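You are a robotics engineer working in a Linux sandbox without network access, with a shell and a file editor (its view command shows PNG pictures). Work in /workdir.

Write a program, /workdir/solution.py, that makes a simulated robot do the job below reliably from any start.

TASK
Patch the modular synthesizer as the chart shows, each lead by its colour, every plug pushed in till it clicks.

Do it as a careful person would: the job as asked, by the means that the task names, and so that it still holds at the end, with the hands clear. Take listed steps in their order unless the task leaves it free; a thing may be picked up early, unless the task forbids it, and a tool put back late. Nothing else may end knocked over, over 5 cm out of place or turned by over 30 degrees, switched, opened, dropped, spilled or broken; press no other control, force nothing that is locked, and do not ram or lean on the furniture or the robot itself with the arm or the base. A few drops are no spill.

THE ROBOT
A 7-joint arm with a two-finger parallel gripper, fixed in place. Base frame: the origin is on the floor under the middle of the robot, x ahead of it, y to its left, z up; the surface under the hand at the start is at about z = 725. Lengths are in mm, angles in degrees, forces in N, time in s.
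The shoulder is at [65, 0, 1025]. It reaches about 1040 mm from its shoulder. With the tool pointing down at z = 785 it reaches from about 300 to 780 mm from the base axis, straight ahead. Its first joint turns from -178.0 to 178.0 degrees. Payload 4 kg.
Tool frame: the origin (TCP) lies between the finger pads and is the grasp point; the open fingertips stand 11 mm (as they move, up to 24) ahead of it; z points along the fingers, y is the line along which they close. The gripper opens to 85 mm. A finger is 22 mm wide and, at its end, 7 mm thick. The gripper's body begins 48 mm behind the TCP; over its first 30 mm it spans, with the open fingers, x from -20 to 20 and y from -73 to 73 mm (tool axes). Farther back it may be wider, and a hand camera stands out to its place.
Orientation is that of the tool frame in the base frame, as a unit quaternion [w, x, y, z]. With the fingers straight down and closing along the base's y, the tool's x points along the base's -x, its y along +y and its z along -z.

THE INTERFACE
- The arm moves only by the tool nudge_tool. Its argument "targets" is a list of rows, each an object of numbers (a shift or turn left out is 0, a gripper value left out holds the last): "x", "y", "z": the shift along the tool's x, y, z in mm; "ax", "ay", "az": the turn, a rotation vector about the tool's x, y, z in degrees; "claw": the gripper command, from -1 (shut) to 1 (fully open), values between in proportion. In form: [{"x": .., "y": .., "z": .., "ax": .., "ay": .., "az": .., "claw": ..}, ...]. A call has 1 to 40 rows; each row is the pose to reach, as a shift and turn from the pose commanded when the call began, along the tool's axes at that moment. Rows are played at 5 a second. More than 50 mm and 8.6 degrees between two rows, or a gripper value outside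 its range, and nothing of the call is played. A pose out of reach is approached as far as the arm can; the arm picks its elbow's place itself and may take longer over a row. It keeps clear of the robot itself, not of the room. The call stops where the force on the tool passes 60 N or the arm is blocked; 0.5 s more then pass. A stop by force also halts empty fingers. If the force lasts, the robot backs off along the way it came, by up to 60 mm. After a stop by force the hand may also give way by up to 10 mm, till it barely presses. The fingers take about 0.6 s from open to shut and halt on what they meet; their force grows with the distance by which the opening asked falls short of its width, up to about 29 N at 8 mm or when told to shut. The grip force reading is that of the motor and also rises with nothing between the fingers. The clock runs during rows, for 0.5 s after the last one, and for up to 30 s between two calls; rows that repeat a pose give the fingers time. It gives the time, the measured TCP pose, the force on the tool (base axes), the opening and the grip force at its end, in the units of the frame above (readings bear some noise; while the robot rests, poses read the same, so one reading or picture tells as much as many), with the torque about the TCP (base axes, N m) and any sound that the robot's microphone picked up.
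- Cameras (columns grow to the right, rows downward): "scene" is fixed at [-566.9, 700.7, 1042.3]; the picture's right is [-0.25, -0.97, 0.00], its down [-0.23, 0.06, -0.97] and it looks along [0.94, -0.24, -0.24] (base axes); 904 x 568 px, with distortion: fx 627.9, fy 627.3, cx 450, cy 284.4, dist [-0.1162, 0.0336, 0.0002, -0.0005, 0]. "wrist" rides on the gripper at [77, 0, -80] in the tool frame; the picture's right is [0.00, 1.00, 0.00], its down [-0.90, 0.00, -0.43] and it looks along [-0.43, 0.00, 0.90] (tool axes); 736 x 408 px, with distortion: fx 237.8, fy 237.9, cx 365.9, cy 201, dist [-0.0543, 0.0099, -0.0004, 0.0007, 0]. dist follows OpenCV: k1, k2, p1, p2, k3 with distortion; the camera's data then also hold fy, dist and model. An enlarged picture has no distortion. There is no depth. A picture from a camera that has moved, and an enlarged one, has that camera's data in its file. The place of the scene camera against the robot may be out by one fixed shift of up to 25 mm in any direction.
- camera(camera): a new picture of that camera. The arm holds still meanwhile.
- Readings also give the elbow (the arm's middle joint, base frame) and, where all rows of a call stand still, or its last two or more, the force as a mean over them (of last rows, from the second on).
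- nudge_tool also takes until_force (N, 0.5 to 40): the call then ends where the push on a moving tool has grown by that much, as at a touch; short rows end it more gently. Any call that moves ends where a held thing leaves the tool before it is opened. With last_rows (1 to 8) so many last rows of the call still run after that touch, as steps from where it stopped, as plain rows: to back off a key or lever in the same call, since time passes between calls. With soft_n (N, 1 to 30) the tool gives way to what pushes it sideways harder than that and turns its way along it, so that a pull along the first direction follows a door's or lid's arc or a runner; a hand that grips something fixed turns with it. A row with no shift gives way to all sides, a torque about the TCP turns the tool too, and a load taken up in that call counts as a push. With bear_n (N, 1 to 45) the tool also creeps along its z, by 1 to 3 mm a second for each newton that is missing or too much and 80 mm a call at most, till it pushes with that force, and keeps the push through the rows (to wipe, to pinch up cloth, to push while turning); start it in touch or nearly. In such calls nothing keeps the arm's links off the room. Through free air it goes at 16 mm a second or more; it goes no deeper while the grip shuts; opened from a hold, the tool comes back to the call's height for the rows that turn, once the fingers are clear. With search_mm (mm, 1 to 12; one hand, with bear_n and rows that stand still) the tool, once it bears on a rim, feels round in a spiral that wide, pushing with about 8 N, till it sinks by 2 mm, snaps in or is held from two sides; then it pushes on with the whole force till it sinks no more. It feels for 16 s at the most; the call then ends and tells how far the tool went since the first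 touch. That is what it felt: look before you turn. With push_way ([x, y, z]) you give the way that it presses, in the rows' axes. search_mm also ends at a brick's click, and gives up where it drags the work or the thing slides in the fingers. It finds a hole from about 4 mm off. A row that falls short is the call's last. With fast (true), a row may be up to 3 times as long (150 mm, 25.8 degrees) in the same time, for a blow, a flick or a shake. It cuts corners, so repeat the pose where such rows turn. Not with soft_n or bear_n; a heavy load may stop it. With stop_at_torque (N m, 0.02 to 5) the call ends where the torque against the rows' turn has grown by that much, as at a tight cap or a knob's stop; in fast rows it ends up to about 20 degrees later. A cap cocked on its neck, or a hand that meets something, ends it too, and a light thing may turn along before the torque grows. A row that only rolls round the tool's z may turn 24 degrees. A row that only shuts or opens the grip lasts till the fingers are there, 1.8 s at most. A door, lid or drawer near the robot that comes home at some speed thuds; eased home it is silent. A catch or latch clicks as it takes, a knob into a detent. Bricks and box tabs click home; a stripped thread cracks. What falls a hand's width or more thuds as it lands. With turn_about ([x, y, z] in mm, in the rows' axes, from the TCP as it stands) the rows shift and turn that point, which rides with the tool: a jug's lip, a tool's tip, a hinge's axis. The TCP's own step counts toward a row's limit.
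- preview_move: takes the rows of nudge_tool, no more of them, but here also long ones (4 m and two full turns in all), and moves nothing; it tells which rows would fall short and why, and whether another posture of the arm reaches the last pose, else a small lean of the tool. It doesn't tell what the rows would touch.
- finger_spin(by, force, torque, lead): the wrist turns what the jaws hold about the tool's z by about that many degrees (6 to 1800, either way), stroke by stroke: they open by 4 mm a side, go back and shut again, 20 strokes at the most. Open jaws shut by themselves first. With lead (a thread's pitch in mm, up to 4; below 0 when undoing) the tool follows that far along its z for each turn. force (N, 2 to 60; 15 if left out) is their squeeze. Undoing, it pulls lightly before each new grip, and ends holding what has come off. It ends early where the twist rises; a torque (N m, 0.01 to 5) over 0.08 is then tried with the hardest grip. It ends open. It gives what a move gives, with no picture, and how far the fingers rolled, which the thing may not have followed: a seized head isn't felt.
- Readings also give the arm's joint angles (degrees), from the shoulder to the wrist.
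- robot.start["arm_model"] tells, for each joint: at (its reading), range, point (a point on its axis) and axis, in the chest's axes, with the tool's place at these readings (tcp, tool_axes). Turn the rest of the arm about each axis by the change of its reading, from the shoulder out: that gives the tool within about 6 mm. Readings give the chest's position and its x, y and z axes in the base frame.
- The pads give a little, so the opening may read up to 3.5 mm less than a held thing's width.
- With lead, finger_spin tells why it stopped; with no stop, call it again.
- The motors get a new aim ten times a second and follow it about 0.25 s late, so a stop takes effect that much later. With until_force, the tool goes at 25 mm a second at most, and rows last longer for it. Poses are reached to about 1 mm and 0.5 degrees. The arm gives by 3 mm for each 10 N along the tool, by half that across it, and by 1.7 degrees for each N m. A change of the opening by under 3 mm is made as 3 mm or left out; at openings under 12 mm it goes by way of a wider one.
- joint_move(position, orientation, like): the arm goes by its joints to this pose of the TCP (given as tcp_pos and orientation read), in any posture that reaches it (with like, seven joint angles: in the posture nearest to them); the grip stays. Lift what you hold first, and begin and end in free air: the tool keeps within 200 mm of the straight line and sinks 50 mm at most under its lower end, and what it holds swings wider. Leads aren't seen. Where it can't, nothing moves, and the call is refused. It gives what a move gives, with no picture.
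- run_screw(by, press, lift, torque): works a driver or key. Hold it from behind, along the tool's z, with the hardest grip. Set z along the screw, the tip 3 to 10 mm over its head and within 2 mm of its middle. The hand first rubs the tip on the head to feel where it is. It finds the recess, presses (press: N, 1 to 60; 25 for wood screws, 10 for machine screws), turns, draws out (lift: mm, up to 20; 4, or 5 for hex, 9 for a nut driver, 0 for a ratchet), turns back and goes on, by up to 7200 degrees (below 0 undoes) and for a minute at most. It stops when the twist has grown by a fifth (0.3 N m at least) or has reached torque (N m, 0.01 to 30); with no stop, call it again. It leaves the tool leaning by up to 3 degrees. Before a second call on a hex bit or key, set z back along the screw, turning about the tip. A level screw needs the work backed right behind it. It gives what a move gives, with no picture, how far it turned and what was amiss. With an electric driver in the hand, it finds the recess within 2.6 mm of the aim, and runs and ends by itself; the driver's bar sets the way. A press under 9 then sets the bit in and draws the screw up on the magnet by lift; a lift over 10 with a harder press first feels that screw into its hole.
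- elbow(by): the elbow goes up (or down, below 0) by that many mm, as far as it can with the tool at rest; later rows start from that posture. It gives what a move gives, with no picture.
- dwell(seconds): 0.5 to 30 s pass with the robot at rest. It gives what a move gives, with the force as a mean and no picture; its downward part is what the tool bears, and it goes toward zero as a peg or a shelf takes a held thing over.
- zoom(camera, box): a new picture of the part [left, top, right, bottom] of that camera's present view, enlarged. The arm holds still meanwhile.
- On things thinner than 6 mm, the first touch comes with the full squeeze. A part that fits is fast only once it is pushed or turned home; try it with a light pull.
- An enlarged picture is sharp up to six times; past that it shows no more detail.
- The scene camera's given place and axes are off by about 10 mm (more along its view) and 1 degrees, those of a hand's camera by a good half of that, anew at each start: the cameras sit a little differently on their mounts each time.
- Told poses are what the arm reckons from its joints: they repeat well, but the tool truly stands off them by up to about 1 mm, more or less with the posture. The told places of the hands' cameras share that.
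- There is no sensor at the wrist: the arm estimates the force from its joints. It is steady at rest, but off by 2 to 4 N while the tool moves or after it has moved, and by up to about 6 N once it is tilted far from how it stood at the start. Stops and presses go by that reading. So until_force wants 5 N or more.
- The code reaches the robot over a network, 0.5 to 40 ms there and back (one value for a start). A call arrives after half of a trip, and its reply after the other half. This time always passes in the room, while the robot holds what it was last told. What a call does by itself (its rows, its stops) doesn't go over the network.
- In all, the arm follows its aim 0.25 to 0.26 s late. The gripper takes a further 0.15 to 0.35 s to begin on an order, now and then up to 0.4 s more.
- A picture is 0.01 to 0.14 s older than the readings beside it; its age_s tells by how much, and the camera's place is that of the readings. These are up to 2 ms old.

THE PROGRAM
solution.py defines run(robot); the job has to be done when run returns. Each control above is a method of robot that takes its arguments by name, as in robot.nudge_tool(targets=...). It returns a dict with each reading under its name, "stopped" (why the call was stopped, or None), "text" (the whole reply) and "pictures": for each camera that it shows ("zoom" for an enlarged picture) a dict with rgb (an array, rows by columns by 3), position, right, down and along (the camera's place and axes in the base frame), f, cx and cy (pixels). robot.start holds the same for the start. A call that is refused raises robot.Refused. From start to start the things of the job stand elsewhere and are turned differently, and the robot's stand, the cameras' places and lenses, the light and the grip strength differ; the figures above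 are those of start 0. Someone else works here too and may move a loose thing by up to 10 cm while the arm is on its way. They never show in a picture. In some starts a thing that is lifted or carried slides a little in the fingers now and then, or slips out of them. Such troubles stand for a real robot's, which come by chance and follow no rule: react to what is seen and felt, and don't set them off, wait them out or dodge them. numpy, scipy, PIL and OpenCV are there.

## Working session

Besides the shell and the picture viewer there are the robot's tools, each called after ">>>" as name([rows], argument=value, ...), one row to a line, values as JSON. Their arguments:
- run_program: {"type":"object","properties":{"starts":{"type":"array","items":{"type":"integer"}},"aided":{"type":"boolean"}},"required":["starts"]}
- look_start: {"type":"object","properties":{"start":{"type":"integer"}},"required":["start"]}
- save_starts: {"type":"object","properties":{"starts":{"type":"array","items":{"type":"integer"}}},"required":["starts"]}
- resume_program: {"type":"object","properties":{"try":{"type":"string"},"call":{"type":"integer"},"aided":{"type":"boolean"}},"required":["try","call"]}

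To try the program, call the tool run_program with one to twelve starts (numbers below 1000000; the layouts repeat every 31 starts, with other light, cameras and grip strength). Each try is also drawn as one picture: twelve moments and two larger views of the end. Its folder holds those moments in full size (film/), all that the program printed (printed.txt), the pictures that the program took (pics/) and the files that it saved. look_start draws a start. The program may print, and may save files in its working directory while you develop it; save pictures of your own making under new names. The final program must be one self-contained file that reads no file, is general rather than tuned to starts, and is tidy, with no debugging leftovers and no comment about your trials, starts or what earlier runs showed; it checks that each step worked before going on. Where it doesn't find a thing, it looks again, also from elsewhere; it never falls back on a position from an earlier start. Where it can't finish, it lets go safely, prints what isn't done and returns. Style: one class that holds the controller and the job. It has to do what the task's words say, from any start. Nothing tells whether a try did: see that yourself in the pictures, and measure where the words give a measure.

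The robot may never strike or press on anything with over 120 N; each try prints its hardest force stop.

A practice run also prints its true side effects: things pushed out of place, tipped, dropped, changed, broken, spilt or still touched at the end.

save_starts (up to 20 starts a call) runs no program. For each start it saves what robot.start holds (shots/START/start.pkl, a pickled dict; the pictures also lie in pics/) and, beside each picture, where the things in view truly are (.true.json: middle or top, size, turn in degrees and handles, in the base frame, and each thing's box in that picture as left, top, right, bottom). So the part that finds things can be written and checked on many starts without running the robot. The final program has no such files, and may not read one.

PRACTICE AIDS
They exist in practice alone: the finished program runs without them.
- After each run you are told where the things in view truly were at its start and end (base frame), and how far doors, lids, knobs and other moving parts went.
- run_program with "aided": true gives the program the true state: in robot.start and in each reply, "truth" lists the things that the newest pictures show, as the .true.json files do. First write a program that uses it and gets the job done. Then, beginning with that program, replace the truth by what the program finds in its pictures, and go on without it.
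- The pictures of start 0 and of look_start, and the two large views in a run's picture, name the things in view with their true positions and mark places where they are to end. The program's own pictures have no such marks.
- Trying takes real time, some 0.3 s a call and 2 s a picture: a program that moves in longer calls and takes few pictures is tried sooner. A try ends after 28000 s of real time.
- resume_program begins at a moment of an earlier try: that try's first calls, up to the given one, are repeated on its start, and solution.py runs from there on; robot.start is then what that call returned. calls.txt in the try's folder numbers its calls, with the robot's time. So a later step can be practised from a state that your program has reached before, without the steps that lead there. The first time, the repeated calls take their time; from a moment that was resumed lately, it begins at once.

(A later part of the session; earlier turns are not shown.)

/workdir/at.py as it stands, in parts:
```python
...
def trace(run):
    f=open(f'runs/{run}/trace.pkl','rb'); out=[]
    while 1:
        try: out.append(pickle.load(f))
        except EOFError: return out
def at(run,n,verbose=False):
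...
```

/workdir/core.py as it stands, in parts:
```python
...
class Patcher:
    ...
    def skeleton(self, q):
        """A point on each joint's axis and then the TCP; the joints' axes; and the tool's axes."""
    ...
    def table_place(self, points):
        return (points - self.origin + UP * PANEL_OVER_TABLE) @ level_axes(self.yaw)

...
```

```bash
cd /workdir && sed -n 1360,1846p core.py
```

```text
    @staticmethod
    def in_hand(angle):
        """Middle and way of a plug in the tool's axes, when the fingers meet it at this angle from behind.

        The fingertips' lower corner stands 5 mm beyond the plug's axis, so just clear of a table.
        """
        sin, cos = np.sin(np.radians(angle)), np.cos(np.radians(angle))
        way = np.array([sin, 0, cos])
        side = 1 if angle <= 90 else -1
        return [-11 * side, 0, 24] + 5 * np.array([cos, 0, -sin]) + (11.5 * side - 5 * cos / sin) * way, way

    @staticmethod
    def holding(held, middle, axes):
        """The tool's poses that put a held plug at middle, with its way as the z and the hand's y as the y of axes."""
        r = axes @ frame(held[1], np.cross([0, 1., 0], held[1])).T
        return middle - r @ held[0], r

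    def grasps(self, plug, angles, near):
        """Tool poses that take the plug, the poses from which they are approached, and the holds."""
        way, middle = plug['way'], plug['middle']
        roll = np.radians(np.r_[np.arange(0, 360, 15.), -18, -12, -8, -4, 4, 8, 12, 18])
        level = frame(way, UP + 1e-3)
        tops = np.vstack([np.cos(roll)[:, None] * level[:, 0] + np.sin(roll)[:, None] * level[:, 1], self.normal()])
        out = []
        for angle in angles:
            held = self.in_hand(abs(angle))
            p, r = self.holding(held, middle, frame(way, tops))
            if angle < 0:
                r = r * [-1, -1, 1]
                held = held[0] * [-1, 1, 1], held[1] * [-1, 1, 1]
            room = self.room(p, r, OPEN)
            backs = unit(frame(way, tops)[..., 0] - r[..., 2])
            for k in np.nonzero(room > -4.4)[0]:
                grasp = p[k] + frame(way, tops[k])[:, 0] * np.clip(0.8 - room[k], 0, 3.4)
                cost = 10 * max(0.5 - room[k], 0) + 0.1 * between(tops[k], UP)
                out.append(dict(p=grasp, r=r[k], hover=grasp + 55 * backs[k], held=held, cost=cost, angle=angle))
        if not out:
            return []
        p, hover, r = (np.array([g[key] for g in out]) for key in ('p', 'hover', 'r'))
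        q, reach = self.posture(p, r, near)
        free = np.minimum(self.room(p, r, OPEN), self.room(hover, r, OPEN)) > -1.2
        reach += self.brushing(p, r, OPEN) + 0.3 * self.postures(hover, r)[1].min(1)
        for g, q, reach, free in zip(out, q, reach, free):
            g.update(q=q, cost=g['cost'] + reach if free else np.inf)
        return sorted((g for g in out if np.isfinite(g['cost'])), key=lambda g: g['cost'])

    def seatings(self, jack, held, r_now, near):
        """The ways of setting a held plug into a jack, the cheapest first.

        The hand had better lean away from the jack at the lead's other end, or the cable comes to lie across it.
        """
        n, axes = self.normal(), panel_axes(self.yaw)
        lean = np.radians(np.arange(0, 360, 10.))
        tops = np.cos(lean)[:, None] * axes[:, 0] + np.sin(lean)[:, None] * axes[:, 1]
        p, r = self.holding(held, self.on_panel(JACKS[jack]) + (TIP - SEATED) * n, frame(-n, tops))
        q, cost = self.posture(p, r, near)
        way = r_now @ held[1]
        untwisted = turn(unit(np.cross(way, -n)) * np.radians(between(way, -n))) @ r_now
        twist = between(r[..., 1], untwisted[:, 1])
        tip = self.on_panel(JACKS[jack]) + 10 * n
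        sight = unit(p + r @ self.told_mount[0] + (10 + SEATED) * n - tip)[:, None]
        hidden = 5 * np.maximum(6 - self.clearance(tip + sight * np.arange(15, 130, 6)[:, None]).min(1), 0)
        for other in self.plugged:
            mast = self.on_panel(JACKS[other] + np.arange(5, 60, 6)[:, None] * UP) - tip
            aside = norm(mast - sight * np.maximum(np.sum(mast * sight, -1, keepdims=True), 0)).min(1)
            hidden += 3 * np.maximum(12 - aside, 0)
        cost += (0.2 * twist + hidden + self.brushing(p, r, OPEN) + 0.3 * self.postures(p + 100 * n, r)[1].min(1)
                 + np.where(self.room(p, r, OPEN) > 0, 0, np.inf))
        if self.tether is not None:
            cost += 70 * np.clip(tops @ unit(self.tether - self.on_panel(JACKS[jack] + 35 * UP)) + 0.1, 0, 1)
        return [dict(jack=jack, p=p[k], r=r[k], q=q[k], cost=cost[k], lean=np.degrees(lean[k]), twist=twist[k])
                for k in np.argsort(cost) if np.isfinite(cost[k])]

    def way_to_jack(self, start, near, seating):
        above = seating['p'] + 95 * self.normal(), seating['r']
        return self.route(start, near, above, seating['q'], HOLDING)

    def jack_cost(self, jack, jacks, point):
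        """A cost for going from a point to this one of the jacks; the one in front had better come last."""
        return 0.1 * norm(self.on_panel(JACKS[jack]) - point) + 12 * any(other[1] < jack[1] for other in jacks)

    def direct_plans(self, plug, near, closing=None):
        """(cost, grasp, seating) for the grasps from which a plug can go straight into a jack.

        With closing, only those in which the fingers close about along that line.
        """
        grasps = [(g['cost'] + STEEPNESS[g['angle']] + self.tried_before(plug, g), g)
                  for g in self.grasps(plug, STEEPNESS, near) if closing is None or between(g['r'][:, 1], closing) < 35]
        plans, jacks = [], self.missing(plug['colour'])
        for cost, grasp in sorted(grasps, key=lambda pair: pair[0])[:5]:
            for jack in jacks:
                plans += [(cost + self.jack_cost(jack, jacks, plug['middle']) + seating['cost'], grasp, seating)
                          for seating in self.seatings(jack, grasp['held'], grasp['r'], grasp['q'])[:7:3]]
        return sorted(plans, key=lambda plan: plan[0])[:12]

    def indirect_plans(self, plug, near, closing=None):
        """(cost, grasp, None) for the grasps from which a plug has to be laid down and gripped anew."""
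        plans = [(120 + g['cost'] + 0.2 * abs(abs(g['angle']) - 75) + 30 * (g['angle'] < 0) + self.tried_before(plug, g), g, None)
                 for g in self.grasps(plug, FROM_ABOVE, near) if closing is None or between(g['r'][:, 1], closing) < 35]
        return sorted(plans, key=lambda plan: plan[0])[:8]

    def tried_before(self, plug, grasp):
        """A cost for earlier grasps of this plug that came to nothing, the more so for those like this one."""
        return sum(28 + 40 * (norm(rotvec(r.T @ grasp['r'])) < 0.45)
                   for middle, r in self.tried if norm(middle - plug['middle']) < 25)

    def goes_on(self, colour, grasp, seating, q):
        """Whether the arm could get on from a grasp, made with these joint angles, to a seating or else to the table."""
        lifted = grasp['p'] + 50 * UP, grasp['r']
        if seating:
            onward = self.way_to_jack(lifted, q, seating)
            return self.can_follow(q, lifted, onward and onward + [(seating['p'], seating['r'])]) is not None
        return not grasp['held'] or self.way_to_table(colour, grasp['held'], lifted, q) is not None

    def resting_places(self, colour, held, start, near):
        """Tool poses and postures that lay a held plug on the table where it is easy to take again, the best first."""
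        middle, way = start[0] + start[1] @ held[0], start[1] @ held[1]
        u, v, heading = (a.ravel() for a in np.meshgrid(np.arange(-320, 321, 32.), np.arange(-150, 120, 25.),
                                                        np.arange(24) * np.pi / 12))
        middles = self.on_table(np.column_stack([u, v, 0 * u + 7]))
        ways = np.column_stack([np.cos(heading), np.sin(heading), 0 * u])
        cost = 0.15 * norm(middles - middle) + 0.2 * between(ways, way)
        for before, _ in self.tried:
            cost += 0.5 * np.maximum(50 - norm(middles - before), 0)
        for jack in (jack for jack, c in self.plugged.items() if c == colour):
            twin = self.on_panel(JACKS[jack] + 50 * UP)
            cost += np.maximum(norm(middles - 60 * ways - twin) - 210, 0) + np.maximum(norm((middles - twin)[:, :2]) - 205, 0)
            cost += 3 * np.maximum(norm(middles - norm(held[0]) * ways - twin) - self.slack, 0)
        body = middles[:, None] + np.array([-45, -30, -15, 0, 15, 30])[:, None] * ways[:, None]
        cost[self.clearance(body + 20 * UP).min(1) < 24] = np.inf
        cost += np.maximum(-160 - self.table_place(body)[..., 1].min(1), 0) + 2.5 * len(self.plugged) * (np.abs(u) < 190)
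        if self.tether is None:
            cost += 1.5 * (np.maximum(-110 - v, 0) + np.maximum(-160 - self.table_place(middles - 180 * ways)[:, 1], 0))
        best = np.argsort(cost)[:900]
        middles, ways, cost = middles[best], ways[best], cost[best]
        beside = (middles[:, None, None] + np.arange(-20, 21, 4)[:, None] * ways[:, None, None]
                  + np.arange(-20, 21, 4)[:, None, None] * np.cross(ways, UP)[:, None, None])
        cost += 200 * self.clutter(self.overview, beside - 4 * UP, self.patch).mean((1, 2))
        for swung in (-0.3, 0.3):
            p, r = self.holding(self.in_hand(33), middles, frame(ways @ about_z(swung), UP))
            q, cramped = self.postures(p, r)
            cost += (0.4 * np.where(q[..., 5] * near[5] > 0, cramped, cramped + 150).min(1)
                     + 10 * np.maximum(0.5 - self.room(p, r, OPEN), 0))
        p, r = self.holding(held, middles, frame(ways, np.sign(held[1][0]) * UP))
        p[:, 2] += np.clip(1 - self.room(p, r, OPEN), 0, 12)
        q, reach = self.posture(p, r, near)
        cost += reach + np.where(self.room(p, r, OPEN) > 0, 0, np.inf)
        return [(cost[k], p[k], r[k], q[k]) for k in np.argsort(cost)[np.r_[:32:4, 32:300:30]] if np.isfinite(cost[k])]

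    def as_laid(self, colour, held, pose):
        """The plug as it lies on the table between the fingers."""
        p, r = pose
        middle, way = p + r @ held[0], unit(np.cross(r[:, 1], UP))
        return dict(colour=colour, middle=middle + UP * (6 - self.table_place(middle)[2]), way=way * np.sign(way @ r @ held[1]))

    def regrips(self, plug, plans, start, near):
        """Yields the grasps of those plans that the arm can carry out, starting with the fingers astride the plug."""
        for _, grasp, seating in plans:
            q = self.can_follow(near, start, [(grasp['p'], grasp['r'])], False)
            if q is not None and self.goes_on(plug['colour'], grasp, seating, q):
                yield grasp

    def way_to_table(self, colour, held, start, near, onward=False):
        """A path to just over a place where the held plug can be laid down, and the pose that lays it there.

        With onward, places from which the fingers can go straight on to plug it in come first.
        """
        first = None
        for cost, p, r, q in self.resting_places(colour, held, start, near):
            path = self.route(start, near, (p + 35 * UP - 25 * r @ held[1], r), q, HOLDING)
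            q = self.can_follow(near, start, path and path + [(p, r)])
            if q is None:
                continue
            plug, first = self.as_laid(colour, held, (p, r)), first or (path, (p, r))
            if not onward or any(self.regrips(plug, self.direct_plans(plug, q, r[:, 1])[:6:2], (p, r), q)):
                self.note('   to table', cost, self.table_place(p), r @ held[1] @ level_axes(self.yaw), onward)
                return path, (p, r)
        self.note('   no onward place', first is not None)
        return first

    # ---- Taking a plug

    def holds(self):
        """Whether the fingers are shut on a plug's barrel."""
        return 9 < self.reading['opening'] < 13.5

    def go_over(self, colour, plans):
        """Goes to the hovering pose of the cheapest plan that the arm can carry out; gives its grasp, or None."""
        for cost, grasp, seating in sorted(plans, key=lambda plan: plan[0]):
            there = self.route(self.aim, self.joints(), (grasp['hover'], grasp['r']), grasp['q'], OPEN)
            q = self.can_follow(self.joints(), self.aim, there and there + [(grasp['p'], grasp['r'])])
            if q is not None and self.goes_on(colour, grasp, seating, q) and self.travel(there):
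                self.among_cables = True
                self.raise_elbow()
                self.note('plan', cost, grasp['angle'], grasp['q'], seating and (seating['jack'], seating['lean'], seating['twist']))
                if self.in_reach([(grasp['p'], grasp['r'])]):
                    return grasp
        return None

    def nearest_grasp(self, plug, angle):
        """The grasp of the plug, at about this angle, that is most like the way the hand stands; or None."""
        def swing(grasp):
            return np.degrees(norm(rotvec(self.aim[1].T @ grasp['r'])))

        angles = [a for a in {*STEEPNESS, *FROM_ABOVE} if abs(a - angle) <= 15]
        return min((g for g in self.grasps(plug, angles, self.joints()) if swing(g) < 35), default=None,
                   key=lambda g: g['cost'] + swing(g) + abs(g['angle'] - angle))

    def descend(self, grasp):
        """Brings the open fingers down to a grasp, feeling for what is in the way; tells whether they got there."""
        back, self.aim = unit(grasp['hover'] - grasp['p']), self.pose()
        near = grasp['p'] + back * np.clip((self.aim[0] - grasp['p']) @ back, 20, 38)
        arrived = (self.glide((near, grasp['r']), step=18)
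                   and self.move((grasp['p'], grasp['r']), step=5, settle=1, until_force=12))
        self.note('at grasp', (self.pose()[0] - grasp['p']) @ level_axes(self.yaw), self.force())
        return arrived or norm(self.pose()[0] - grasp['p']) < 3.5

    def skim(self, grasp):
        """Goes to a grasp near by, the fingers astride the lead and just clear of what it lies on."""
        p, r = (np.array(part) for part in zip(*self.rows(self.aim, [(grasp['p'], grasp['r'])], 12, 6)))
        p[:, 2] += np.clip(2 - self.room(p, r, OPEN), 0, 12)
        path = list(zip(p, r)) + [(grasp['p'], grasp['r'])]
        if self.room(p, r, OPEN).min() > -1 and self.in_reach(path):
            self.move(*path, settle=1, until_force=16)
        self.note('skimmed', grasp['angle'], (self.pose()[0] - grasp['p']) @ level_axes(self.yaw), self.force())
        return self.off((grasp['p'], grasp['r'])) < 9

    def straddle(self, plug, grasp):
        """Brings the open fingers astride a plug: straight down or, if something lies beside it, along its lead."""
        for along in (0, -30, 30):
            offset = along * unit(plug['way'] * [1, 1, 0])
            aside = dict(grasp, p=grasp['p'] + offset, hover=grasp['hover'] + offset)
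            if along and (self.room(aside['p'][None], grasp['r'][None], OPEN)[0] < -1.2
                          or not self.in_reach([(aside['p'], grasp['r'])])):
                continue
            if self.descend(aside):
                return not along or self.skim(grasp)
            self.shift(22 * unit(grasp['hover'] - grasp['p']))
        return False

    def pinches_cable(self, colour):
        """Whether the shut fingers hold a cable, and not that of another lead."""
        if not 1 < self.reading['opening'] < 13.5:
            return False
        p, r = self.pose()
        view = self.close_up(p + 10 * r[:, 2], 50)
        slit = sheet(p + 12 * r[:, 0], r[:, 1], r[:, 2], np.arange(-1., 1.1), np.arange(-10., 26))
        shares = {c: sample(self.tint(view, c), view, slit).mean() for c in self.patch if c != 'white'}
        self.note('slit', shares)
        self.show('slit_' + colour, view, dots=slit[::5, 1])
        return max(shares.values()) < shares.get(colour, 0) + 0.15

    def raise_grip(self):
        """Lifts what the shut fingers hold; tells whether it came along."""
        lifted = self.shift(50 * UP)
        self.trail = []
        return lifted

    def seek_behind(self, plug):
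        """Opens the fingers, backs them along the lead and looks for a plug that has slid away. Gives it, or None."""
        self.fingers(OPEN)
        p, r = self.aim
        back = 10 * UP - 35 * unit(plug['way'] * [1, 1, 0])
        self.shift(back if self.room((p + back)[None], r[None], OPEN)[0] > 0 else 20 * UP)
        found = self.examine(plug['colour'], plug['middle'] - 12 * plug['way'], 45.)
        self.note('SOUGHT', found and (found['match'], found['flat'], (found['middle'] - plug['middle']) @ r, between(found['way'], plug['way'])))
        return found

    def follow(self, plug, angle):
        """Brings the fingers to a plug that has moved; tells whether they got there."""
        grasp = self.nearest_grasp(plug, angle)
        return grasp is not None and self.skim(grasp)

    def lift(self, plug, angle):
        """Shuts the fingers that stand astride a plug, at about this angle, and lifts it. Gives the hold, or None."""
        for tries in (1, 2, 3):
            if self.has_moved(plug):
                self.follow(plug, angle)
            p, r = self.pose()
            opening = self.fingers(0)
            self.note('shut', opening, self.reading['finger_force'])
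            held = r.T @ (plug['middle'] - p) * [1, 0, 1], unit(r.T @ plug['way'] * [1, 0, 1]), 0.
            if self.holds():
                return self.look_at_held(plug['colour'], held)[0] if self.raise_grip() else None
            if opening > HOLDING:
                self.tried += [(plug['middle'], r)] * 2
                return None
            if self.table_place(plug['middle'])[2] > 20 and self.pinches_cable(plug['colour']):
                return held if self.raise_grip() else None
            plug = tries < 3 and self.seek_behind(plug)
            if not (plug and self.follow(plug, angle)):
                break
        return None

    def take(self, plug):
        """Takes a loose plug by its barrel or, if there is no way to, by its cable. Gives the hold, or None."""
        colour = plug['colour']
        for _ in range(3):
            plans = self.direct_plans(plug, self.joints()) + self.indirect_plans(plug, self.joints())
            grasp = self.go_over(colour, [plan for plan in plans if plan[0] + 50 * self.covered(plug) < 240])
            if grasp is None:
                break
            self.tried.append((plug['middle'], grasp['r']))
            if not self.look_again(plug):
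                return None
            grasp = self.nearest_grasp(plug, grasp['angle'])
            if grasp:
                return self.lift(plug, grasp['angle']) if self.straddle(plug, grasp) else None
        return self.take_by_cable(plug)

    def view_cable(self, colour, start, way, length, middle, half_width):
        """Points along the cable that leaves start along way, as pictures of middle show it; their clearness; the pictures."""
        views = []

        def unlike_before(towards, r):
            return (sum(3 * np.maximum(30 - between(towards, view['eye'] - middle), 0) for view in views)
                    + 40 * np.maximum(-r[..., 0] @ way, 0))

        for _ in range(3):
            if self.look_at(middle, 270, unlike_before, above=20.):
                views.append(self.close_up(middle, half_width))
        points, clear = self.trace_cable(views, colour, start, way, length) if len(views) > 1 else ([], [])
        self.note('CABLE', clear, len(points) and self.table_place(points[::3]))
        [self.show('cable_%d' % i, v, dots=points) for i, v in enumerate(views)]  #dev
        return points, clear, views

    def pinches(self, colour, traced, k, towards):
        """(cost, grasp) for pinching a traced cable at its point k, deep between the pads. Its loose end lies towards 1 or -1."""
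        points, clear, views = traced
        if clear[k - 1:k + 2].mean() < 0.25 or clear[:k + 1].mean() < 0.2:
            return []
        along = towards * unit(points[k + 1] - points[k - 1])
        piece = dict(middle=points[k] + 3 * along, way=along)
        beside = sheet(points[k], along, unit(np.cross(along, UP)), np.arange(-11., 12), np.arange(-16., 17))
        crowded = min(self.clutter(view, beside, set(self.patch) - {colour}).mean() for view in views)
        plans = []
        for grasp in self.grasps(piece, (65, 90, 115, -90), self.joints())[:3]:
            p, r = grasp['p'] + np.arange(2., 15, 2)[:, None] * grasp['r'][:, 2], grasp['r']
            depth = 2 * np.cumprod(self.room(p, np.tile(r, (len(p), 1, 1)), OPEN) > 1).sum()
            grasp.update(p=grasp['p'] + depth * r[:, 2], length=8 * k)
            plans.append((grasp['cost'] + 300 * crowded + 30 * (grasp['angle'] < 0) + 25 * np.sum(clear[:k] < 0.15)
                          + self.tried_before(piece, grasp), grasp))
        return plans

    def pinch(self, colour, plans):
        """Shuts the fingers on a cable as the cheapest plan has it; gives the grasp, or None."""
        grasp = self.go_over(colour, [(*plan, None) for plan in sorted(plans, key=lambda plan: plan[0])[:10]])
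        if grasp is None:
            return None
        self.tried.append((grasp['p'] + 12 * grasp['r'][:, 2], grasp['r']))
        if not self.descend(grasp) and self.off((grasp['p'], grasp['r'])) > 10:
            return None
        self.fingers(0)
        self.note('pinched', self.reading['opening'], grasp['length'])
        return grasp if self.pinches_cable(colour) else None

    def take_by_cable(self, plug):
        """Pinches the cable near a loose plug. Gives a hold for where the plug then is, or None."""
        colour, start, plans = plug['colour'], plug['middle'] - 23 * plug['way'], []
        traced = self.view_cable(colour, start, -plug['way'], 150, start - 40 * plug['way'], 240)
        for k in range(1, len(traced[0]) - 1, 2):
            for cost, grasp in self.pinches(colour, traced, k, -1):
                chord = grasp['r'].T @ (plug['middle'] - traced[0][k]) * [1, 0, 1]
                grasp['held'] = grasp['r'].T @ (plug['middle'] - grasp['p']), unit(chord), 0.
                plans.append((cost + 4 * k, grasp))
        grasp = self.pinch(colour, plans)
        if grasp is None:
            return None
        self.slack = min(self.slack, TETHER - grasp['length'])
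        return grasp['held'] if self.raise_grip() else None

    def haul(self, colour):
        """Brings an unseen plug out: pinches its cable far from the plugged end, and swings it round that end."""
        middle = self.on_table([self.table_place(self.tether)[0], -70, 50])
        traced = self.view_cable(colour, self.tether, self.normal(), CABLE - 60, middle, 400)
        grasp = self.pinch(colour, [(cost - 3 * k, dict(grasp, held=None)) for k in range(14, len(traced[0]) - 1, 2)
                                    for cost, grasp in self.pinches(colour, traced, k, 1)])
        for _, path, end in sorted(self.swings(grasp['length']), key=lambda swing: swing[0]) if grasp else ():
            if self.can_follow(self.joints(), self.aim, path) is not None:
                self.note('HAUL', _, self.table_place(self.aim[0]), self.table_place(path[-1][0]), self.table_place(end))
                self.travel(path, 25, 7)
                self.loose[colour] = [(1., end)]
                self.show('scene', None)
                break

    def swings(self, length):
        """Yields (cost, path, where the loose plug will trail to) for a cable that is pinched this far from its jack."""
        (p0, r0), t = self.aim, np.linspace(0, 1, 9)[1:, None]
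        out, tail = p0 - self.tether, 0.8 * (CABLE - length) + 20
        rise = np.minimum(3 * np.minimum(t, 1.05 - t), 1)
        for angle, last in ((a, h) for a in np.radians([-130, -100, -70, -45, 45, 70, 100, 130]) for h in (-35, 10, 50)):
            height = np.where(t < 0.5, out[2], last) * (1 - rise) + rise * max(0.45 * length, out[2])
            reach = np.sqrt(np.maximum(np.minimum(0.82 * length, 240) ** 2 - height ** 2, 900))
            reach = np.minimum(reach, norm(out[:2]) + 120 * t)
            p = self.tether + reach * (about_z(angle * t[:, 0]) @ unit(out * [1, 1, 0])) + height * UP
            r = about_z(0.6 * angle * t[:, 0]) @ r0
            end = (p0 + tail * unit(out * [1, 1, 0])) * [1, 1, 0]
            for point in p * [1, 1, 0]:
                end = point + unit(end - point) * min(norm(end - point), tail)
            end += UP * self.on_table([0, 0, 6])[2]
            if self.room(p, r, OPEN).min() > 3:
                yield (3 * max(-130 - self.table_place(end)[1], 0) + 2 * max(36 - self.clearance(end + 30 * UP), 0)
                       + 15 * abs(angle) + 0.5 * last + 0.2 * self.brushing(p, r, OPEN).max()), list(zip(p, r)), end

    def lay_down(self, colour, held, onward=False):
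        """Lays the held plug on the table or, if there is no way to, on what is below; tells whether it is on the table."""
        self.raise_elbow()
        for _ in range(2):
            way = self.way_to_table(colour, held, self.aim, self.joints(), onward)
            there = way is not None and self.travel(way[0], 25, 7)
            if there or not self.trail:
                break
            self.retrace()
        if there:
            self.raise_elbow()
            self.move((way[1][0] + 12 * UP, way[1][1]), way[1], step=5, settle=1, until_force=11)
            there = self.off(way[1]) < 12
        else:
            p, r = self.aim[0] - np.arange(0, 300, 4.)[:, None] * UP, self.aim[1]
            free = np.cumprod(self.room(p, np.tile(r, (len(p), 1, 1)), OPEN) > 2).sum()
            self.move((p[max(free - 1, 0)], r), step=5, until_force=11)
        self.note('laid', there, self.table_place(self.pose()[0] + self.pose()[1] @ held[0]), self.force())
        self.loose[colour] = [(1., self.pose()[0] + self.pose()[1] @ held[0])]
        return there

    def regrip(self, colour, held):
        """Lays the held plug down and takes it again from behind; the fingers stay round it. Gives the hold, or None."""
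        by_barrel = self.holds()
        if not self.lay_down(colour, held, by_barrel and held[1][0] > 0):
            return None
        self.fingers(CAGE if by_barrel else OPEN)
        self.slack = self.slack if by_barrel else TETHER
        (p, r), q = self.pose(), self.joints()
        plug = self.as_laid(colour, held, (p, r)) if by_barrel else self.examine(colour, p + r @ held[0], 45.)
        self.note('REGRIP', plug and (plug.get('match'), self.table_place(plug['middle']), plug['way'] @ level_axes(self.yaw)))
        if not plug:
            return None
        plans = self.direct_plans(plug, q, r[:, 1]) + ([] if by_barrel else self.indirect_plans(plug, q, r[:, 1]))
        for grasp in self.regrips(plug, plans, self.aim, q):
            if self.in_reach([(grasp['p'], grasp['r'])]):
                self.tried.append((plug['middle'], grasp['r']))
                return self.lift(plug, grasp['angle']) if self.skim(grasp) else None
        return None

    def fit_held(self, view, colour, middle, way, y):
        """Where a picture shows the plug that was last at this place between the pads, which close along y.

        Gives its middle, its way, and how well it shows. If it shows well nowhere, it is left where it was.
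        """
        across = unit(np.cross(y, way))
        tinted = None if colour == 'white' else colour

        def merit(fit):
            return fit[2] + self.plug_match(view, tinted, fit[0][None], fit[1][None], 0.8)[0]

        best = kept = self.trace_plug(view, middle, way, [0.3 * way, 0.2 * across, 0.4 * y], [0.008 * across, 0.01 * y])
        highest = merit(kept) + 0.12
        near = np.arange(-9, 12.1, 0.75), np.arange(-36, 55, 3), [0], [-0.6, 0, 0.6]
        wide = np.arange(-20, 12.1, 1.), np.arange(-40, 81, 4), np.array([-18, -13, -8, -4, 0, 4, 8, 13, 18]), [0]
        for ranges, gap, skewing in ((near, 0.8, 0.02), (wide, 1., 0.05)):
            slide, tilt, skew, side = (a.reshape(-1, 1) for a in np.meshgrid(*ranges))
            ways = unit(np.cos(np.radians(tilt)) * way + np.sin(np.radians(tilt)) * across + np.radians(skew) * y)
            middles = middle - 6 * way + (6 + slide) * ways + side * y
            score = self.plug_match(view, tinted, middles, ways, gap)
            score -= 0.04 * np.sqrt(np.abs(slide) / 3 + np.abs(tilt) / 8.6)[:, 0]
            for _ in range(3):
                k = score.argmax()
                aside = unit(np.cross(y, ways[k]))
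                fit = self.trace_plug(view, middles[k], ways[k], [2 * ways[k], 1.2 * aside, 0.6 * y], [0.08 * aside, skewing * y])
                if merit(fit) - 0.002 * between(fit[1], way) > highest:
                    best, highest = fit, merit(fit) - 0.002 * between(fit[1], way)
                score[norm(middles + TIP * ways - middles[k] - TIP * ways[k]) < 3] = -np.inf
            if best[2] > 0.6:
                break
        return best if best[2] > 0.5 else kept

    def look_at_held(self, colour, held):
        """The hold as a picture shows it (the plug's middle and way, and how well it shows), and the picture."""
        p, r = self.pose()
        view = self.close_up(p + r @ (held[0] + 3 * held[1]), 58)
        middle, way, match = self.fit_held(view, colour, p + r @ held[0], r @ held[1], r[:, 1])
        now = r.T @ (middle - p), r.T @ way, match
        self.note('held', match, 'tip', now[0] + TIP * now[1], 'angle', np.degrees(np.arctan2(now[1][0], now[1][2])), np.degrees(now[1][1]), 'was', held[0] + TIP * held[1], np.degrees(np.arctan2(held[1][0], held[1][2])))
        self.show('held_' + colour, view, [(match, middle, way)])
        return now, view

    # ---- Plugging in
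```

```bash
cd /workdir && sed -n 1846,2140p core.py
```

```text
    # ---- Plugging in

    def fit_for_jack(self, held):
        """Whether the plug stands far enough and straight enough out of the fingers to be plugged in."""
        middle, way = held[:2]
        return self.holds() and between(way, UP) < 52 and way[0] > 0 and abs(way[1]) < 0.17 and middle[2] + TIP * way[2] > 37

    def tip_place(self, held, jack):
        """Where the held plug's tip is, from the jack, in the panel's axes."""
        p, r = self.pose()
        return (p + r @ (held[0] + TIP * held[1]) - self.on_panel(JACKS[jack])) @ panel_axes(self.yaw)

    def lined_up(self, held, target):
        """The pose that stands the held plug square to the panel with its tip at target."""
        n = self.normal()
        return self.holding(held, target + TIP * n, frame(-n, np.cross(self.aim[1][:, 1], -n)))

    def hole_in(self, view, jack):
        """Where a picture shows the jack, on the panel, or None."""
        rings = self.find_rings(view, 5, [jack], 0.55)
        return self.onto_panel(view, rays(view, rings[jack])[0]) if rings else None

    def onto_panel(self, view, ray):
        return view['eye'] + ray * ((self.origin - view['eye']) @ self.normal()) / (ray @ self.normal())

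    def enter(self, colour, jack, held):
        """Sets the held plug's pin into the jack and pushes. Tells whether it is in, and gives the hold."""
        n, hole = self.normal(), self.on_panel(JACKS[jack])
        aim = np.zeros(3)
        if not self.glide(self.lined_up(held, hole + 50 * n), step=18):
            return False, held
        self.move(self.lined_up(held, hole + 12 * n), step=5, settle=1, until_force=12)
        for count, (lengthwise, sideways) in enumerate(((1.5, 0), (-3, 0), (1.5, 1.5), (0, -3), (0, 0))):
            if not self.holds():
                break
            held, view = self.look_at_held(colour, held)
            if not self.fit_for_jack(held) or (held[2] < 0.45 and count >= 2):
                break
            seen, self.aim = self.hole_in(view, jack), self.pose()
            if seen is not None and not aim.any():
                aim = (seen - hole) * max(0.7, 1 - 0.6 / norm(seen - hole))
            place = self.tip_place(held, jack) - aim @ panel_axes(self.yaw)
            if norm(place[:2]) > 0.7 or place[2] > 16:
                self.move(self.lined_up(held, hole + aim + 8 * n), step=4, settle=1, until_force=12)
            self.note('above', self.tip_place(held, jack), seen is not None, aim @ panel_axes(self.yaw), self.force() @ panel_axes(self.yaw))
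            if self.tip_place(held, jack)[2] > 16:
                break
            self.move(self.lined_up(held, hole + aim - 9 * n), step=2.5, settle=1, until_force=8)
            self.note('touch', self.tip_place(held, jack), self.force() @ panel_axes(self.yaw), self.reading.get('heard'))
            firm = self.tip_place(held, jack)[2] < -3 and self.push(held, jack, 20)
            if self.clicked:
                return True, held
            held, view = self.look_at_held(colour, held)
            height = self.tip_place(held, jack)[2]
            self.note('stands', firm, height)
            if firm and height < -5.5:
                return True, held
            seen = self.hole_in(view, jack)
            p, r = self.pose()
            tip = p + r @ (held[0] + TIP * held[1])
            if seen is not None and held[2] > 0.45 and abs(height) < 5.5:
                miss = self.onto_panel(view, tip - view['eye']) - seen
                aim = tip - height * n - hole - miss
                self.note('missed by', miss @ panel_axes(self.yaw))
            else:
                aim = aim + lengthwise * np.cross(n, r[:, 1]) + sideways * r[:, 1]
            self.move((p + (10 - min(height, 0)) * n, r), step=5, settle=1)
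        return False, held

    def push(self, held, jack, most):
        """Pushes the plug on, with a slight twist to and fro, till it clicks, slides, or the force grows too large.

        Tells whether it clicked or stood firm against the push.
        """
        n, hole, hardest = self.normal(), self.on_panel(JACKS[jack]), 0
        along = self.aim[1][:, 2]
        onward = -n + 0.4 * (along - n * (along @ n))
        for shift in [-n * (self.tip_place(held, jack)[2] + DETENT) + 3.5 * onward] + [2.5 * onward] * 6:
            p, r = self.aim[0] + shift, self.aim[1]
            twists = [turn(np.radians(angle) * n) for angle in (5, -5, 0)]
            self.move(*[(hole + twist @ (p - hole), twist @ r) for twist in twists], step=3, swing=5, settle=1)
            self.note('push', self.tip_place(held, jack), self.force() @ panel_axes(self.yaw), self.reading.get('heard'))
            hardest = max(hardest, self.force() @ n)
            if self.clicked or hardest > most or self.tip_place(held, jack)[2] < -SEATED - 1:
                break
        self.move(self.pose(), step=3)
        return self.clicked or hardest > 12

    def press_home(self, jack):
        """Grips a plug that stands in its jack afresh, by its barrel or behind that, and pushes till it clicks.

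        Tells whether a plug does stand there.
        """
        for angle, behind, most in ((20, 0, 24), (8, 11, 32), (25, -2, 26), (8, 13, 38)):
            if self.clicked:
                break
            self.fingers(OPEN)
            middle, way = self.in_hand(30)
            swing = turn([0, np.radians(angle - 30), 0])
            held = [0, 0, 20] + swing @ (middle + behind * way - [0, 0, 20]), swing @ way
            if self.move(self.lined_up(held, self.on_panel(JACKS[jack] - DETENT * UP)), step=5, settle=1, until_force=16):
                opening = self.fingers(0)
                self.note('regripped in jack', angle, behind, opening)
                if behind == 0 and opening < 9:
                    return False
                if 3.5 < opening < 13.5:
                    self.push(held, jack, most)
        return True

    def go_over_jack(self, jacks, held, avoid=()):
        """Carries the hand to over one of the jacks; gives the seating, or None. Leans near avoid are costly."""
        seatings = [(s['cost'] + self.jack_cost(jack, jacks, self.aim[0])
                     + sum(40 * (between(s['r'][:, 1], other) < 35) for other in avoid), s)
                    for jack in jacks for s in self.seatings(jack, held, self.aim[1], self.joints())[::2]]
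        for cost, seating in sorted(seatings, key=lambda pair: pair[0])[:12]:
            onward, seat = self.way_to_jack(self.aim, self.joints(), seating), (seating['p'], seating['r'])
            if self.can_follow(self.joints(), self.aim, onward and onward + [seat]) is not None and self.travel(onward, 25, 7):
                self.among_cables = True
                self.raise_elbow()
                self.note('carry', seating['jack'], seating['lean'], seating['twist'], cost, self.joints())
                if self.in_reach([seat]):
                    return seating
        return None

    def insert(self, colour, held):
        """Carries the held plug to one of the jacks and pushes it home. Gives the hold if it still has it, or None."""
        missed = []
        while len(missed) < 2 and self.fit_for_jack(held) and held[2] > 0.42:
            seating = self.go_over_jack(self.missing(colour), held, missed)
            if seating is None:
                break
            jack, self.clicked = seating['jack'], False
            entered, held = self.enter(colour, jack, held)
            if entered:
                if self.press_home(jack):
                    self.plugged[jack], self.tried = colour, []
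                    self.unclicked |= set() if self.clicked else {jack}
                self.note('INSERTED' if self.clicked else 'UNCLICKED', colour, jack, jack in self.plugged, self.joints(), self.reading['t'])
                return None
            self.note('NOT ENTERED', self.reading['opening'])
            self.misses, self.shaken = self.misses + 1, True
            self.shift(np.clip(80 - self.tip_place(held, jack)[2], 5, 80) * self.normal())
            missed.append(seating['r'][:, 1])
            held = self.look_at_held(colour, held)[0]
        return held

    # ---- The job

    def pick_up(self, colour):
        """Finds a loose plug of the colour and takes it. Gives the hold, or None."""
        doubtful = []
        for plugs in self.find_plugs(colour):
            costs = [min([plan[0] for plan in self.direct_plans(plug, self.joints())] + [170]) + 100 * self.covered(plug)
                     for plug in plugs]
            self.note('costs', costs, [self.covered(plug) for plug in plugs])
            for k in np.argsort(costs):
                if plugs[k]['flat'] or self.confirm(plugs[k]):
                    return self.take(plugs[k])
                if all(norm(plugs[k]['middle'] - middle) > 25 for middle, _ in self.tried):
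                    doubtful.append(plugs[k])
        if doubtful:
            return self.take(max(doubtful, key=lambda plug: plug['match']))
        if self.tether is not None:
            self.haul(colour)
        return None

    def plug_in(self, colour):
        """Makes one attempt to put a loose plug of the colour into a jack that the chart gives it."""
        twin = [jack for jack in self.patch[colour] if jack in self.plugged]
        self.tether, self.slack = self.on_panel(JACKS[twin[0]] + 35 * UP) if twin else None, TETHER
        self.note('=====', colour, self.missing(colour), self.reading['t'])
        held = self.pick_up(colour)
        for regrips in range(4):
            held = held and self.insert(colour, held)
            if held is None or self.reading['opening'] < 1:
                break
            if regrips == 3 or self.misses >= 2:
                self.lay_down(colour, held)
                break
            held = self.regrip(colour, held)
        self.tether, self.misses = None, 0
        self.withdraw()
        self.show('scene', None)

    def seat_match(self, view, jack, colour):
        """How well a picture shows a plug in the jack as fully in, and as stopped at the catch."""
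        n = self.normal()
        places = np.array([(u, v, TIP - depth) for depth in (SEATED, DETENT) for u in (-.6, 0, .6) for v in (-.6, 0, .6)])
        middles, ways = self.on_panel(JACKS[jack] + places), np.tile(-n, (len(places), 1))
        edges, parts = self.edge_match(view, middles, ways, 0.8)
        match = edges[:, ~np.isin(parts, (METAL, POINT))].mean(1)
        if colour != 'white':
            match = 0.45 * match + 0.55 * self.colour_match(view, colour, middles, ways, 0.8)
        return match.reshape(2, -1).max(1)

    def inspect(self):
        """Looks at the panel from several sides; notes which plugs are in, and which of them aren't fully in."""
        wanted = {jack: colour for colour, jacks in self.patch.items() for jack in jacks}
        matches, popped, self.popped = {jack: [] for jack in wanted}, self.popped, False
        self.follow_panel()
        for towards in ((0, .1, 1), (-.8, -.3, 1), (0, -1.3, 1), (.8, -.3, 1)):
            self.look_at(self.origin, 270, lambda t, r: 2 * between(t, level_axes(self.yaw) @ towards), tilts=(0, 18, 34, 48))
            view = self.close_up(self.origin + 10 * UP, 185)
            self.show('inspect', view)
            for jack, colour in wanted.items():
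                matches[jack].append(self.seat_match(view, jack, colour))
        for jack in matches: self.note('seat', jack, wanted[jack], np.array(matches[jack]).T, jack in self.plugged)
        for jack, match in matches.items():
            seated, caught = np.sort(match, 0)[-2:].mean(0)
            suspect = popped or jack in self.unclicked
            if jack not in self.plugged:
                if max(seated, caught) > 0.38:
                    self.plugged[jack] = wanted[jack]
                    self.unclicked |= {jack} if caught > seated else set()
            elif max(seated, caught) < (0.19 if suspect else 0.12):
                del self.plugged[jack]
                self.unclicked.discard(jack)
            elif caught > max(seated + (0 if suspect else 0.12), 0.19):
                self.unclicked.add(jack)
            elif jack in self.pushed_again:
                self.unclicked.discard(jack)

    def push_again(self, jack):
        """Goes back to a plug that stands in its jack short of the click, and presses it home."""
        colour, held, self.clicked = self.plugged.pop(jack), self.in_hand(25), False
        self.note('REPAIR', colour, jack)
        self.pushed_again.append(jack)
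        stands = True
        if self.go_over_jack([jack], held) and self.glide(self.lined_up(held, self.on_panel(JACKS[jack] + 50 * UP)), step=18):
            stands = self.press_home(jack)
        if stands:
            self.plugged[jack] = colour
        if self.clicked or not stands:
            self.unclicked.discard(jack)
        self.withdraw()

    def missing(self, colour):
        return [jack for jack in self.patch[colour] if jack not in self.plugged]

    def turn_of(self, colour):
        """Leads that lie in front of the panel go first, before other leads hang over them."""
        places = [(*self.table_place(place), like) for like, place in self.loose.get(colour, [])[:2]]
        return min((abs(u) + 0.5 * v + 500 * max(0.5 - like, 0) for u, v, _, like in places), default=np.inf)

    def patch_all(self):
        """Plugs in what is missing and checks the panel, till a check finds nothing amiss or the time is up."""
        attempts, last, checked = dict.fromkeys(self.patch, 0), None, False
        while self.reading['t'] < TIME_LIMIT:
            waiting = [colour for colour in attempts if self.missing(colour)]
            doubtful = [jack for jack in sorted(self.unclicked) if self.pushed_again.count(jack) < 3]
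            if self.popped or not (waiting or checked):
                self.inspect()
                checked = True
            elif self.shaken:
                self.follow_panel()
            elif waiting:
                colour = min(waiting, key=lambda c: (attempts[c] // 8, len(self.missing(c)), c != last, self.turn_of(c)))
                self.tried = self.tried[-7:] if colour == last else []
                self.plug_in(colour)
                attempts[colour], last, checked = attempts[colour] + 1, colour, False
            elif doubtful:
                self.push_again(doubtful[0])
                checked = False
            else:
                break

    def run(self):
        self.fingers(OPEN)
        if not self.find_synthesizer():
            print('Nothing is patched: the synthesizer was not found.')
        elif not self.read_chart():
            print('Nothing is patched: the chart could not be read.')
        else:
            for u, v in ((240, -30), (0, -130), (-240, -30)):
                self.look_at(self.on_table([u, v, 0]), 330)
                self.survey()
            self.patch_all()
            self.look_at(self.origin, 430, tilts=(0, 18))
            self.report()

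    def report(self):
        faults = [f'the {colour} lead is not in the jack at column {jack[0] + 1}, row {jack[1] + 1}'
                  for colour in self.patch for jack in self.missing(colour)]
        faults += [f'the plug at column {column + 1}, row {row + 1} has not clicked' for column, row in self.unclicked]
        print('Not done: ' + '; '.join(faults) + '.' if faults else f'All {len(self.plugged)} plugs are in.')


def run(robot):
    Patcher(robot).run()
```

```bash
cd /workdir && cat t24.py && python t24.py; ls runs | tail -30 | tr '\n' ' '; ls runs/022_start49; cat devrun.py; cat at.py
```

```text
from at import *
for run in sorted(glob.glob('runs/022_*')):
    run=run[5:]
    T=trace(run); c=at(run,60); lo=[]
    for n,k,kw,o in T:
        if 'leant' in o['text'] : print(run,n,[l for l in o['text'].splitlines() if 'leant' in l or 'hardest' in l])
        if 'joint angles' in o and n>20:
            pts=c.skeleton(np.array(o['joint angles']))[0]
            lo.append((c.wall_distance(pts[3]),c.wall_distance(pts[5]),n))
    lo=np.array(lo); k=np.argsort(lo[:,0])[:4]; j=lo[:,1].argmin()
    print(run,'elbow',fmt(np.round(lo[k,0])),lo[k,2],'wrist %.0f'%lo[j,1],lo[j,2],[l for l in T[-1][3]['text'].splitlines() if 'hardest' in l])
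022_start45 elbow [82.0 82.0 82.0 83.0] [943. 940. 939. 938.] wrist 75 378.0 ['stops so far: 7, the hardest at 60 N']
022_start46 1788 ['the upper arm leant on something, up to 29 N', 'stops so far: 1, the hardest at 60 N']
022_start46 elbow [163.0 164.0 164.0 165.0] [255. 253. 889. 893.] wrist 57 259.0 ['stops so far: 1, the hardest at 60 N']
022_start47 elbow [84.0 84.0 87.0 110.0] [ 87.  85.  88. 874.] wrist 88 90.0 []
022_start48 elbow [146.0 147.0 156.0 156.0] [650. 648. 768. 651.] wrist 64 370.0 []
022_start49 348 ['the forearm leant on something, up to 19 N']
022_start49 elbow [142.0 152.0 153.0 162.0] [193. 407. 405. 799.] wrist 74 393.0 []
022_start50 elbow [175.0 175.0 185.0 195.0] [1600. 1602. 1603.   67.] wrist 64 541.0 []
022_start51 elbow [80.0 87.0 91.0 94.0] [1347. 1645.  194.  193.] wrist 90 783.0 []
022_start52 elbow [81.0 83.0 83.0 84.0] [1076.  482.  480. 1075.] wrist 51 402.0 []
022_start53 elbow [67.0 82.0 83.0 87.0] [826. 158. 160. 821.] wrist 86 167.0 []
022_start54 elbow [87.0 88.0 94.0 98.0] [254. 252. 255. 258.] wrist 100 262.0 []
022_start55 elbow [110.0 114.0 114.0 114.0] [710. 182. 183. 181.] wrist 66 485.0 []
022_start56 elbow [149.0 149.0 151.0 152.0] [1306. 1304. 1300. 1303.] wrist 73 215.0 []
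016_start6 016_start8 017_start2 018_start2 019_start31 019_start32 019_start33 019_start34 019_start37 019_start38 019_start39 019_start40 019_start41 019_start42 019_start43 019_start44 020_start44 021_start31 022_start45 022_start46 022_start47 022_start48 022_start49 022_start50 022_start51 022_start52 022_start53 022_start54 022_start55 022_start56 calls.txt
d
film
film.png
log.txt
pics
printed.txt
solution.py
start.pkl
trace.pkl
import sys, os, time, pickle, traceback
import numpy as np, cv2
import core
from core import *
core.TIME_LIMIT=2400.
def fmt(x):
    if isinstance(x,(float,np.floating)): return '%.2f'%x
    if isinstance(x,np.ndarray):
        if x.ndim==0: return fmt(float(x))
        if x.ndim>1: return '['+' '.join(fmt(a) for a in x)+']'
        m=np.abs(x).max(initial=0); f='%.0f' if len(x)==7 else '%.2f' if m<=1.5 else '%.1f'
        return '['+' '.join(f%a for a in x)+']'
    if isinstance(x,(list,tuple)): return '('+' '.join(fmt(a) for a in x)+')'
    return str(x)
def overlay(c,view,plugs=(),marks=(),dots=()):
    im=view['rgb'][:,:,::-1].copy()
    for m in dots: cv2.circle(im,tuple(int(round(a)) for a in project(view,m)),2,(255,0,255),-1)
    for m,mid,way in plugs:
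        pts,_,_=c.outline(mid[None],way[None],view['eye'])
        for x,y in project(view,pts[0]): cv2.circle(im,(int(x*8),int(y*8)),8,(255,0,255),-1,cv2.LINE_AA,3)
        x,y=project(view,mid); cv2.putText(im,'%.2f'%m,(int(x)+40,int(y)),0,.6,(255,255,0),2)
    for m in marks:
        x,y=project(view,m); cv2.circle(im,(int(x),int(y)),14,(255,0,255),1)
    return im
class Counter:
    def __init__(s,r): s.r=r; s.n=0; s.start=r.start; s.Refused=r.Refused; s.trace=open('trace.pkl','wb')
    def __getattr__(s,k):
        f=getattr(s.r,k)
        def g(**kw):
            s.n+=1; out=f(**kw)
            if k in('nudge_tool','elbow','joint_move','preview_move'):
                pickle.dump((s.n,k,kw,{a:b for a,b in out.items() if a!='pictures'}),s.trace); s.trace.flush()
            return out
        return g
STATE=('origin','yaw','mount_error','chart','patch','plugged','loose','opening','aim','tried','unclicked','tether','face','slack','among_cables','pushed_again','trail','snags')
class Dev(Patcher):
    def __init__(s,robot):
        s.log=open('log.txt','w'); s.k=0; os.makedirs('d',exist_ok=True); s.t0=time.time()
        super().__init__(Counter(robot))
    def state(s): return {k:getattr(s,k) for k in STATE if hasattr(s,k)}
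    def note(s,*w):
        print('%d'%s.robot.n,*[fmt(x) for x in w],file=s.log,flush=True)
        if w[0]=='=====': pickle.dump(s.state(),open('d/state%d.pkl'%s.robot.n,'wb'))
    def show(s,name,view,plugs=(),marks=(),dots=()):
        if view is None:
            sc=s.make_view(s.first['pictures']['scene'] if hasattr(s,'first') else s.robot.start['pictures']['scene'],False)
            x,y=project(sc,s.on_table([0,-40,80])); h=sc['f']*330/norm(s.origin-sc['eye'])
            box=[int(max(0,x-h)),int(max(0,y-h*.6)),int(min(904,x+h)),int(min(568,y+h*.6))]
            view=s.make_view(s.ask('zoom',camera='scene',box=box)['pictures']['zoom'],False)
        n='d/%04d_%s'%(s.robot.n,name)
        cv2.imwrite(n+'.jpg',overlay(s,view,plugs,marks,dots))
        pickle.dump(dict(view={k:v for k,v in view.items() if k in('rgb','f','fy','cx','cy','dist','told','eye','axes','pose','opening')},plugs=list(plugs),pose=s.pose(),state=s.state()),open(n+'.pkl','wb'))
def run(robot):
    job=None
    if robot.start['t']>0:
        import json,exp
        job=json.load(open('/workdir/resume.json')); now=robot.start
        robot.start=first=pickle.load(open('/workdir/shots/%d/start.pkl'%(job['start']%31),'rb')) if 'first' not in job else pickle.load(open(job['first'],'rb'))
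    else: pickle.dump(robot.start,open('start.pkl','wb'))
    c=Dev(robot)
    if job:
        d=pickle.load(open(job['state'],'rb'))
        for k,v in d.get('state',d).items(): setattr(c,k,v)
        c.first=first; c.reading=now; c.robot.n=job['call']
        if job.get('stopped'): c.aim=c.pose()
        if 'tcp_pos' not in now or job.get('dwell'): c.reading=robot.dwell(seconds=0.5)
    try: getattr(exp,job['f'])(c,*job.get('args',[])) if job else c.run()
    except Exception:
        traceback.print_exc(file=c.log); print(traceback.format_exc()[-600:])
    print('t %.0f real %.0f cpu %.0f calls %d'%(c.reading['t'],time.time()-c.t0,time.process_time(),c.robot.n)); c.log.close()
class Fake:
    Refused=Exception
    def __init__(s,n=0): s.start=pickle.load(open('/workdir/shots/%d/start.pkl'%n,'rb'))
def offline(f=None,n=0,verbose=True):
    c=Patcher(Fake(n))
    if verbose: c.note=lambda *w: print(*[fmt(x) for x in w])
    if f is None: return c
    d=pickle.load(open(f,'rb'))
    for k,v in d.get('state',d).items(): setattr(c,k,v)
    return c,d
import pickle,glob,re,sys
from devrun import *
def trace(run):
    f=open(f'runs/{run}/trace.pkl','rb'); out=[]
    while 1:
        try: out.append(pickle.load(f))
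        except EOFError: return out
def at(run,n,verbose=False):
    c=Patcher(type('F',(),dict(start=pickle.load(open(f'runs/{run}/start.pkl','rb')),Refused=Exception)))
    fs=sorted(glob.glob(f'runs/{run}/d/state*.pkl'),key=lambda f:int(f.split('state')[1][:-4]))
    st=[f for f in fs if int(f.split('state')[1][:-4])<=n] or fs[:1]
    for k,v in pickle.load(open(st[-1],'rb')).items(): setattr(c,k,v)
    c.reading=[o for m,k,kw,o in trace(run) if m<=n and 'joint angles' in o][-1]; c.aim=c.pose()
    ov=[f for f in sorted(glob.glob(f'runs/{run}/d/*survey*.pkl')) if int(f.split('/')[-1][:4])<=n]
    if ov: c.overview=pickle.load(open(ov[-1],'rb'))['view']
    c.colour=[l.split()[2] for l in open(f'runs/{run}/log.txt') if ' ===== ' in l and int(l.split()[0])<=n][-1:]
    c.colour=c.colour and c.colour[0]
    if verbose: c.note=lambda *w: print(*[fmt(x) for x in w])
    return c
def line(run,n,key):
    l=[l for l in open(f'runs/{run}/log.txt') if l.split()[:2]==[str(n),key]][0]
    return [np.array([float(x) for x in g.split()]) for g in re.findall(r'\[([^\]]*)\]',l)]
```

```bash
cd /workdir && cat > t40.py <<'E'
from at import *
np.set_printoptions(suppress=True,precision=0,linewidth=200)
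for run,N in (('022_start46',1788),('022_start49',348)):
    T=trace(run); c=at(run,N)
    print(run,'origin',c.origin,np.degrees(c.yaw))
    for n,k,kw,o in T:
        if N-5<=n<=N+2:
            if 'joint angles' in o:
                q=np.array(o['joint angles']); P=c.skeleton(q)[0]
                print(n,k,len(kw.get('targets',[])),{a:b for a,b in kw.items() if a!='targets'},'t',o['t'],q,'el',P[3],'wr',P[5],'tcp',P[7],o['stopped'], 'tab',c.table_place(P[3]),c.table_place(P[5]))
            else: print(n,k,o['text'][:150])
            if n==N: print(o['text'])
E
python t40.py; grep -l leant runs/*/calls.txt runs/*/printed.txt 2>/dev/null | head
```

```text
022_start46 origin [414. 351. 781.] 48.566141010256416
1783 preview_move every row is in reach
1784 nudge_tool 7 {'until_force': 8} t 2420.8 [-36.  27.   8. 113. 133. -85.  26.] el [ 212. -112. 1401.] wr [ 349. -263. 1162.] tcp [393.  -9. 992.] None tab [ 155. -481.  676.] [ 358. -504.  437.]
1785 preview_move every row is in reach
1786 nudge_tool 9 {} t 2423.2 [-32.  -1.   8. 139. 111. -62.  12.] el [  51.    6. 1446.] wr [ 215. -131. 1214.] tcp [ 400.   46. 1041.] None tab [ -43. -499.  721.] [ 170. -493.  490.]
1787 preview_move every row is in reach
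1788 nudge_tool 15 {} t 2429.2 [-106.  -68.  -70.  134.   98.  -84.  -67.] el [ 167.  376. 1180.] wr [ 305.   94. 1172.] tcp [419. 123. 885.] None tab [-202. -144.  456.] [  89. -264.  447.]
t: 2429.2
tcp_pos: [412.4, 129.0, 873.9]
orientation: [0.032, 0.897, 0.399, 0.19]
wrist_force: [-0.2, 2.2, -0.6]
ft_torque: [-0.15, -0.13, -0.24]
opening: 22.0
finger_force: 0.1
joint angles: [-105.9, -68.3, -69.6, 134.5, 97.5, -84.1, -66.7]
elbow: [158.0, 381.0, 1175.1]
joints allow a turn about the tool's z of: [110.0, -240.0]
the upper arm leant on something, up to 29 N
chest position: [0.0, -0.0, 1024.8]
chest axes: [[1.0, 0.0, 0.0], [0.0, 1.0, 0.0], [0.0, 0.0, 1.0]]
stops so far: 1, the hardest at 60 N
1790 elbow 0 {'by': 247.73060354318613} t 2432.6 [-122.  -20. -130.  135.  118.  -18.  -88.] el [ 135.  122. 1421.] wr [ 311.   82. 1163.] tcp [425. 111. 877.] None tab [ -58. -356.  696.] [ 100. -269.  438.]
022_start49 origin [271. 434. 781.] 38.887070288174144
344 nudge_tool 1 {} t 466.2 [ 86.  55. -11. 127. -25. -53.  50.] el [  85.  343. 1267.] wr [ 37. 334. 957.] tcp [104. 557. 753.] None tab [ -45. -202.  543.] [ -69. -245.  232.]
345 nudge_tool 6 {'until_force': 8} t 468.9 [ 86.  46. -10. 128. -29. -46.  53.] el [  79.  301. 1318.] wr [  37.  334. 1008.] tcp [104. 557. 804.] None tab [ -17. -232.  593.] [ -69. -245.  283.]
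347 preview_move every row is in reach
348 nudge_tool 21 {'until_force': 8} t 477.2 [ 96.  20.   4. 123. -56. -17.  81.] el [  44.  139. 1421.] wr [  38.  330. 1171.] tcp [104. 553. 967.] None tab [  87. -362.  697.] [ -65. -246.  447.]
t: 477.2
tcp_pos: [102.9, 554.3, 967.2]
orientation: [-0.12, 0.501, 0.761, 0.394]
wrist_force: [1.4, -0.8, 5.2]
ft_torque: [-0.45, 0.57, 0.31]
opening: 11.5
finger_force: 34.9
joint angles: [96.5, 19.5, 3.5, 123.2, -56.3, -16.7, 80.7]
elbow: [48.8, 141.0, 1421.0]
joints allow a turn about the tool's z of: [280.0, 0.0]
the forearm leant on something, up to 19 N
chest position: [-0.1, -0.1, 1024.7]
chest axes: [[1.0, 0.0, 0.0], [0.0, 1.0, 0.0], [0.0, 0.0, 1.0]]
stops so far: 1
349 nudge_tool 8 {'until_force': 8} t 482.7 [  32.   36.  -68.  104. -126.  -40.  141.] el [ 272.  133. 1363.] wr [ 160.  396. 1233.] tcp [158. 545. 961.] None tab [ 236. -188.  638.] [ -39. -110.  508.]
350 preview_move every row is in reach
```

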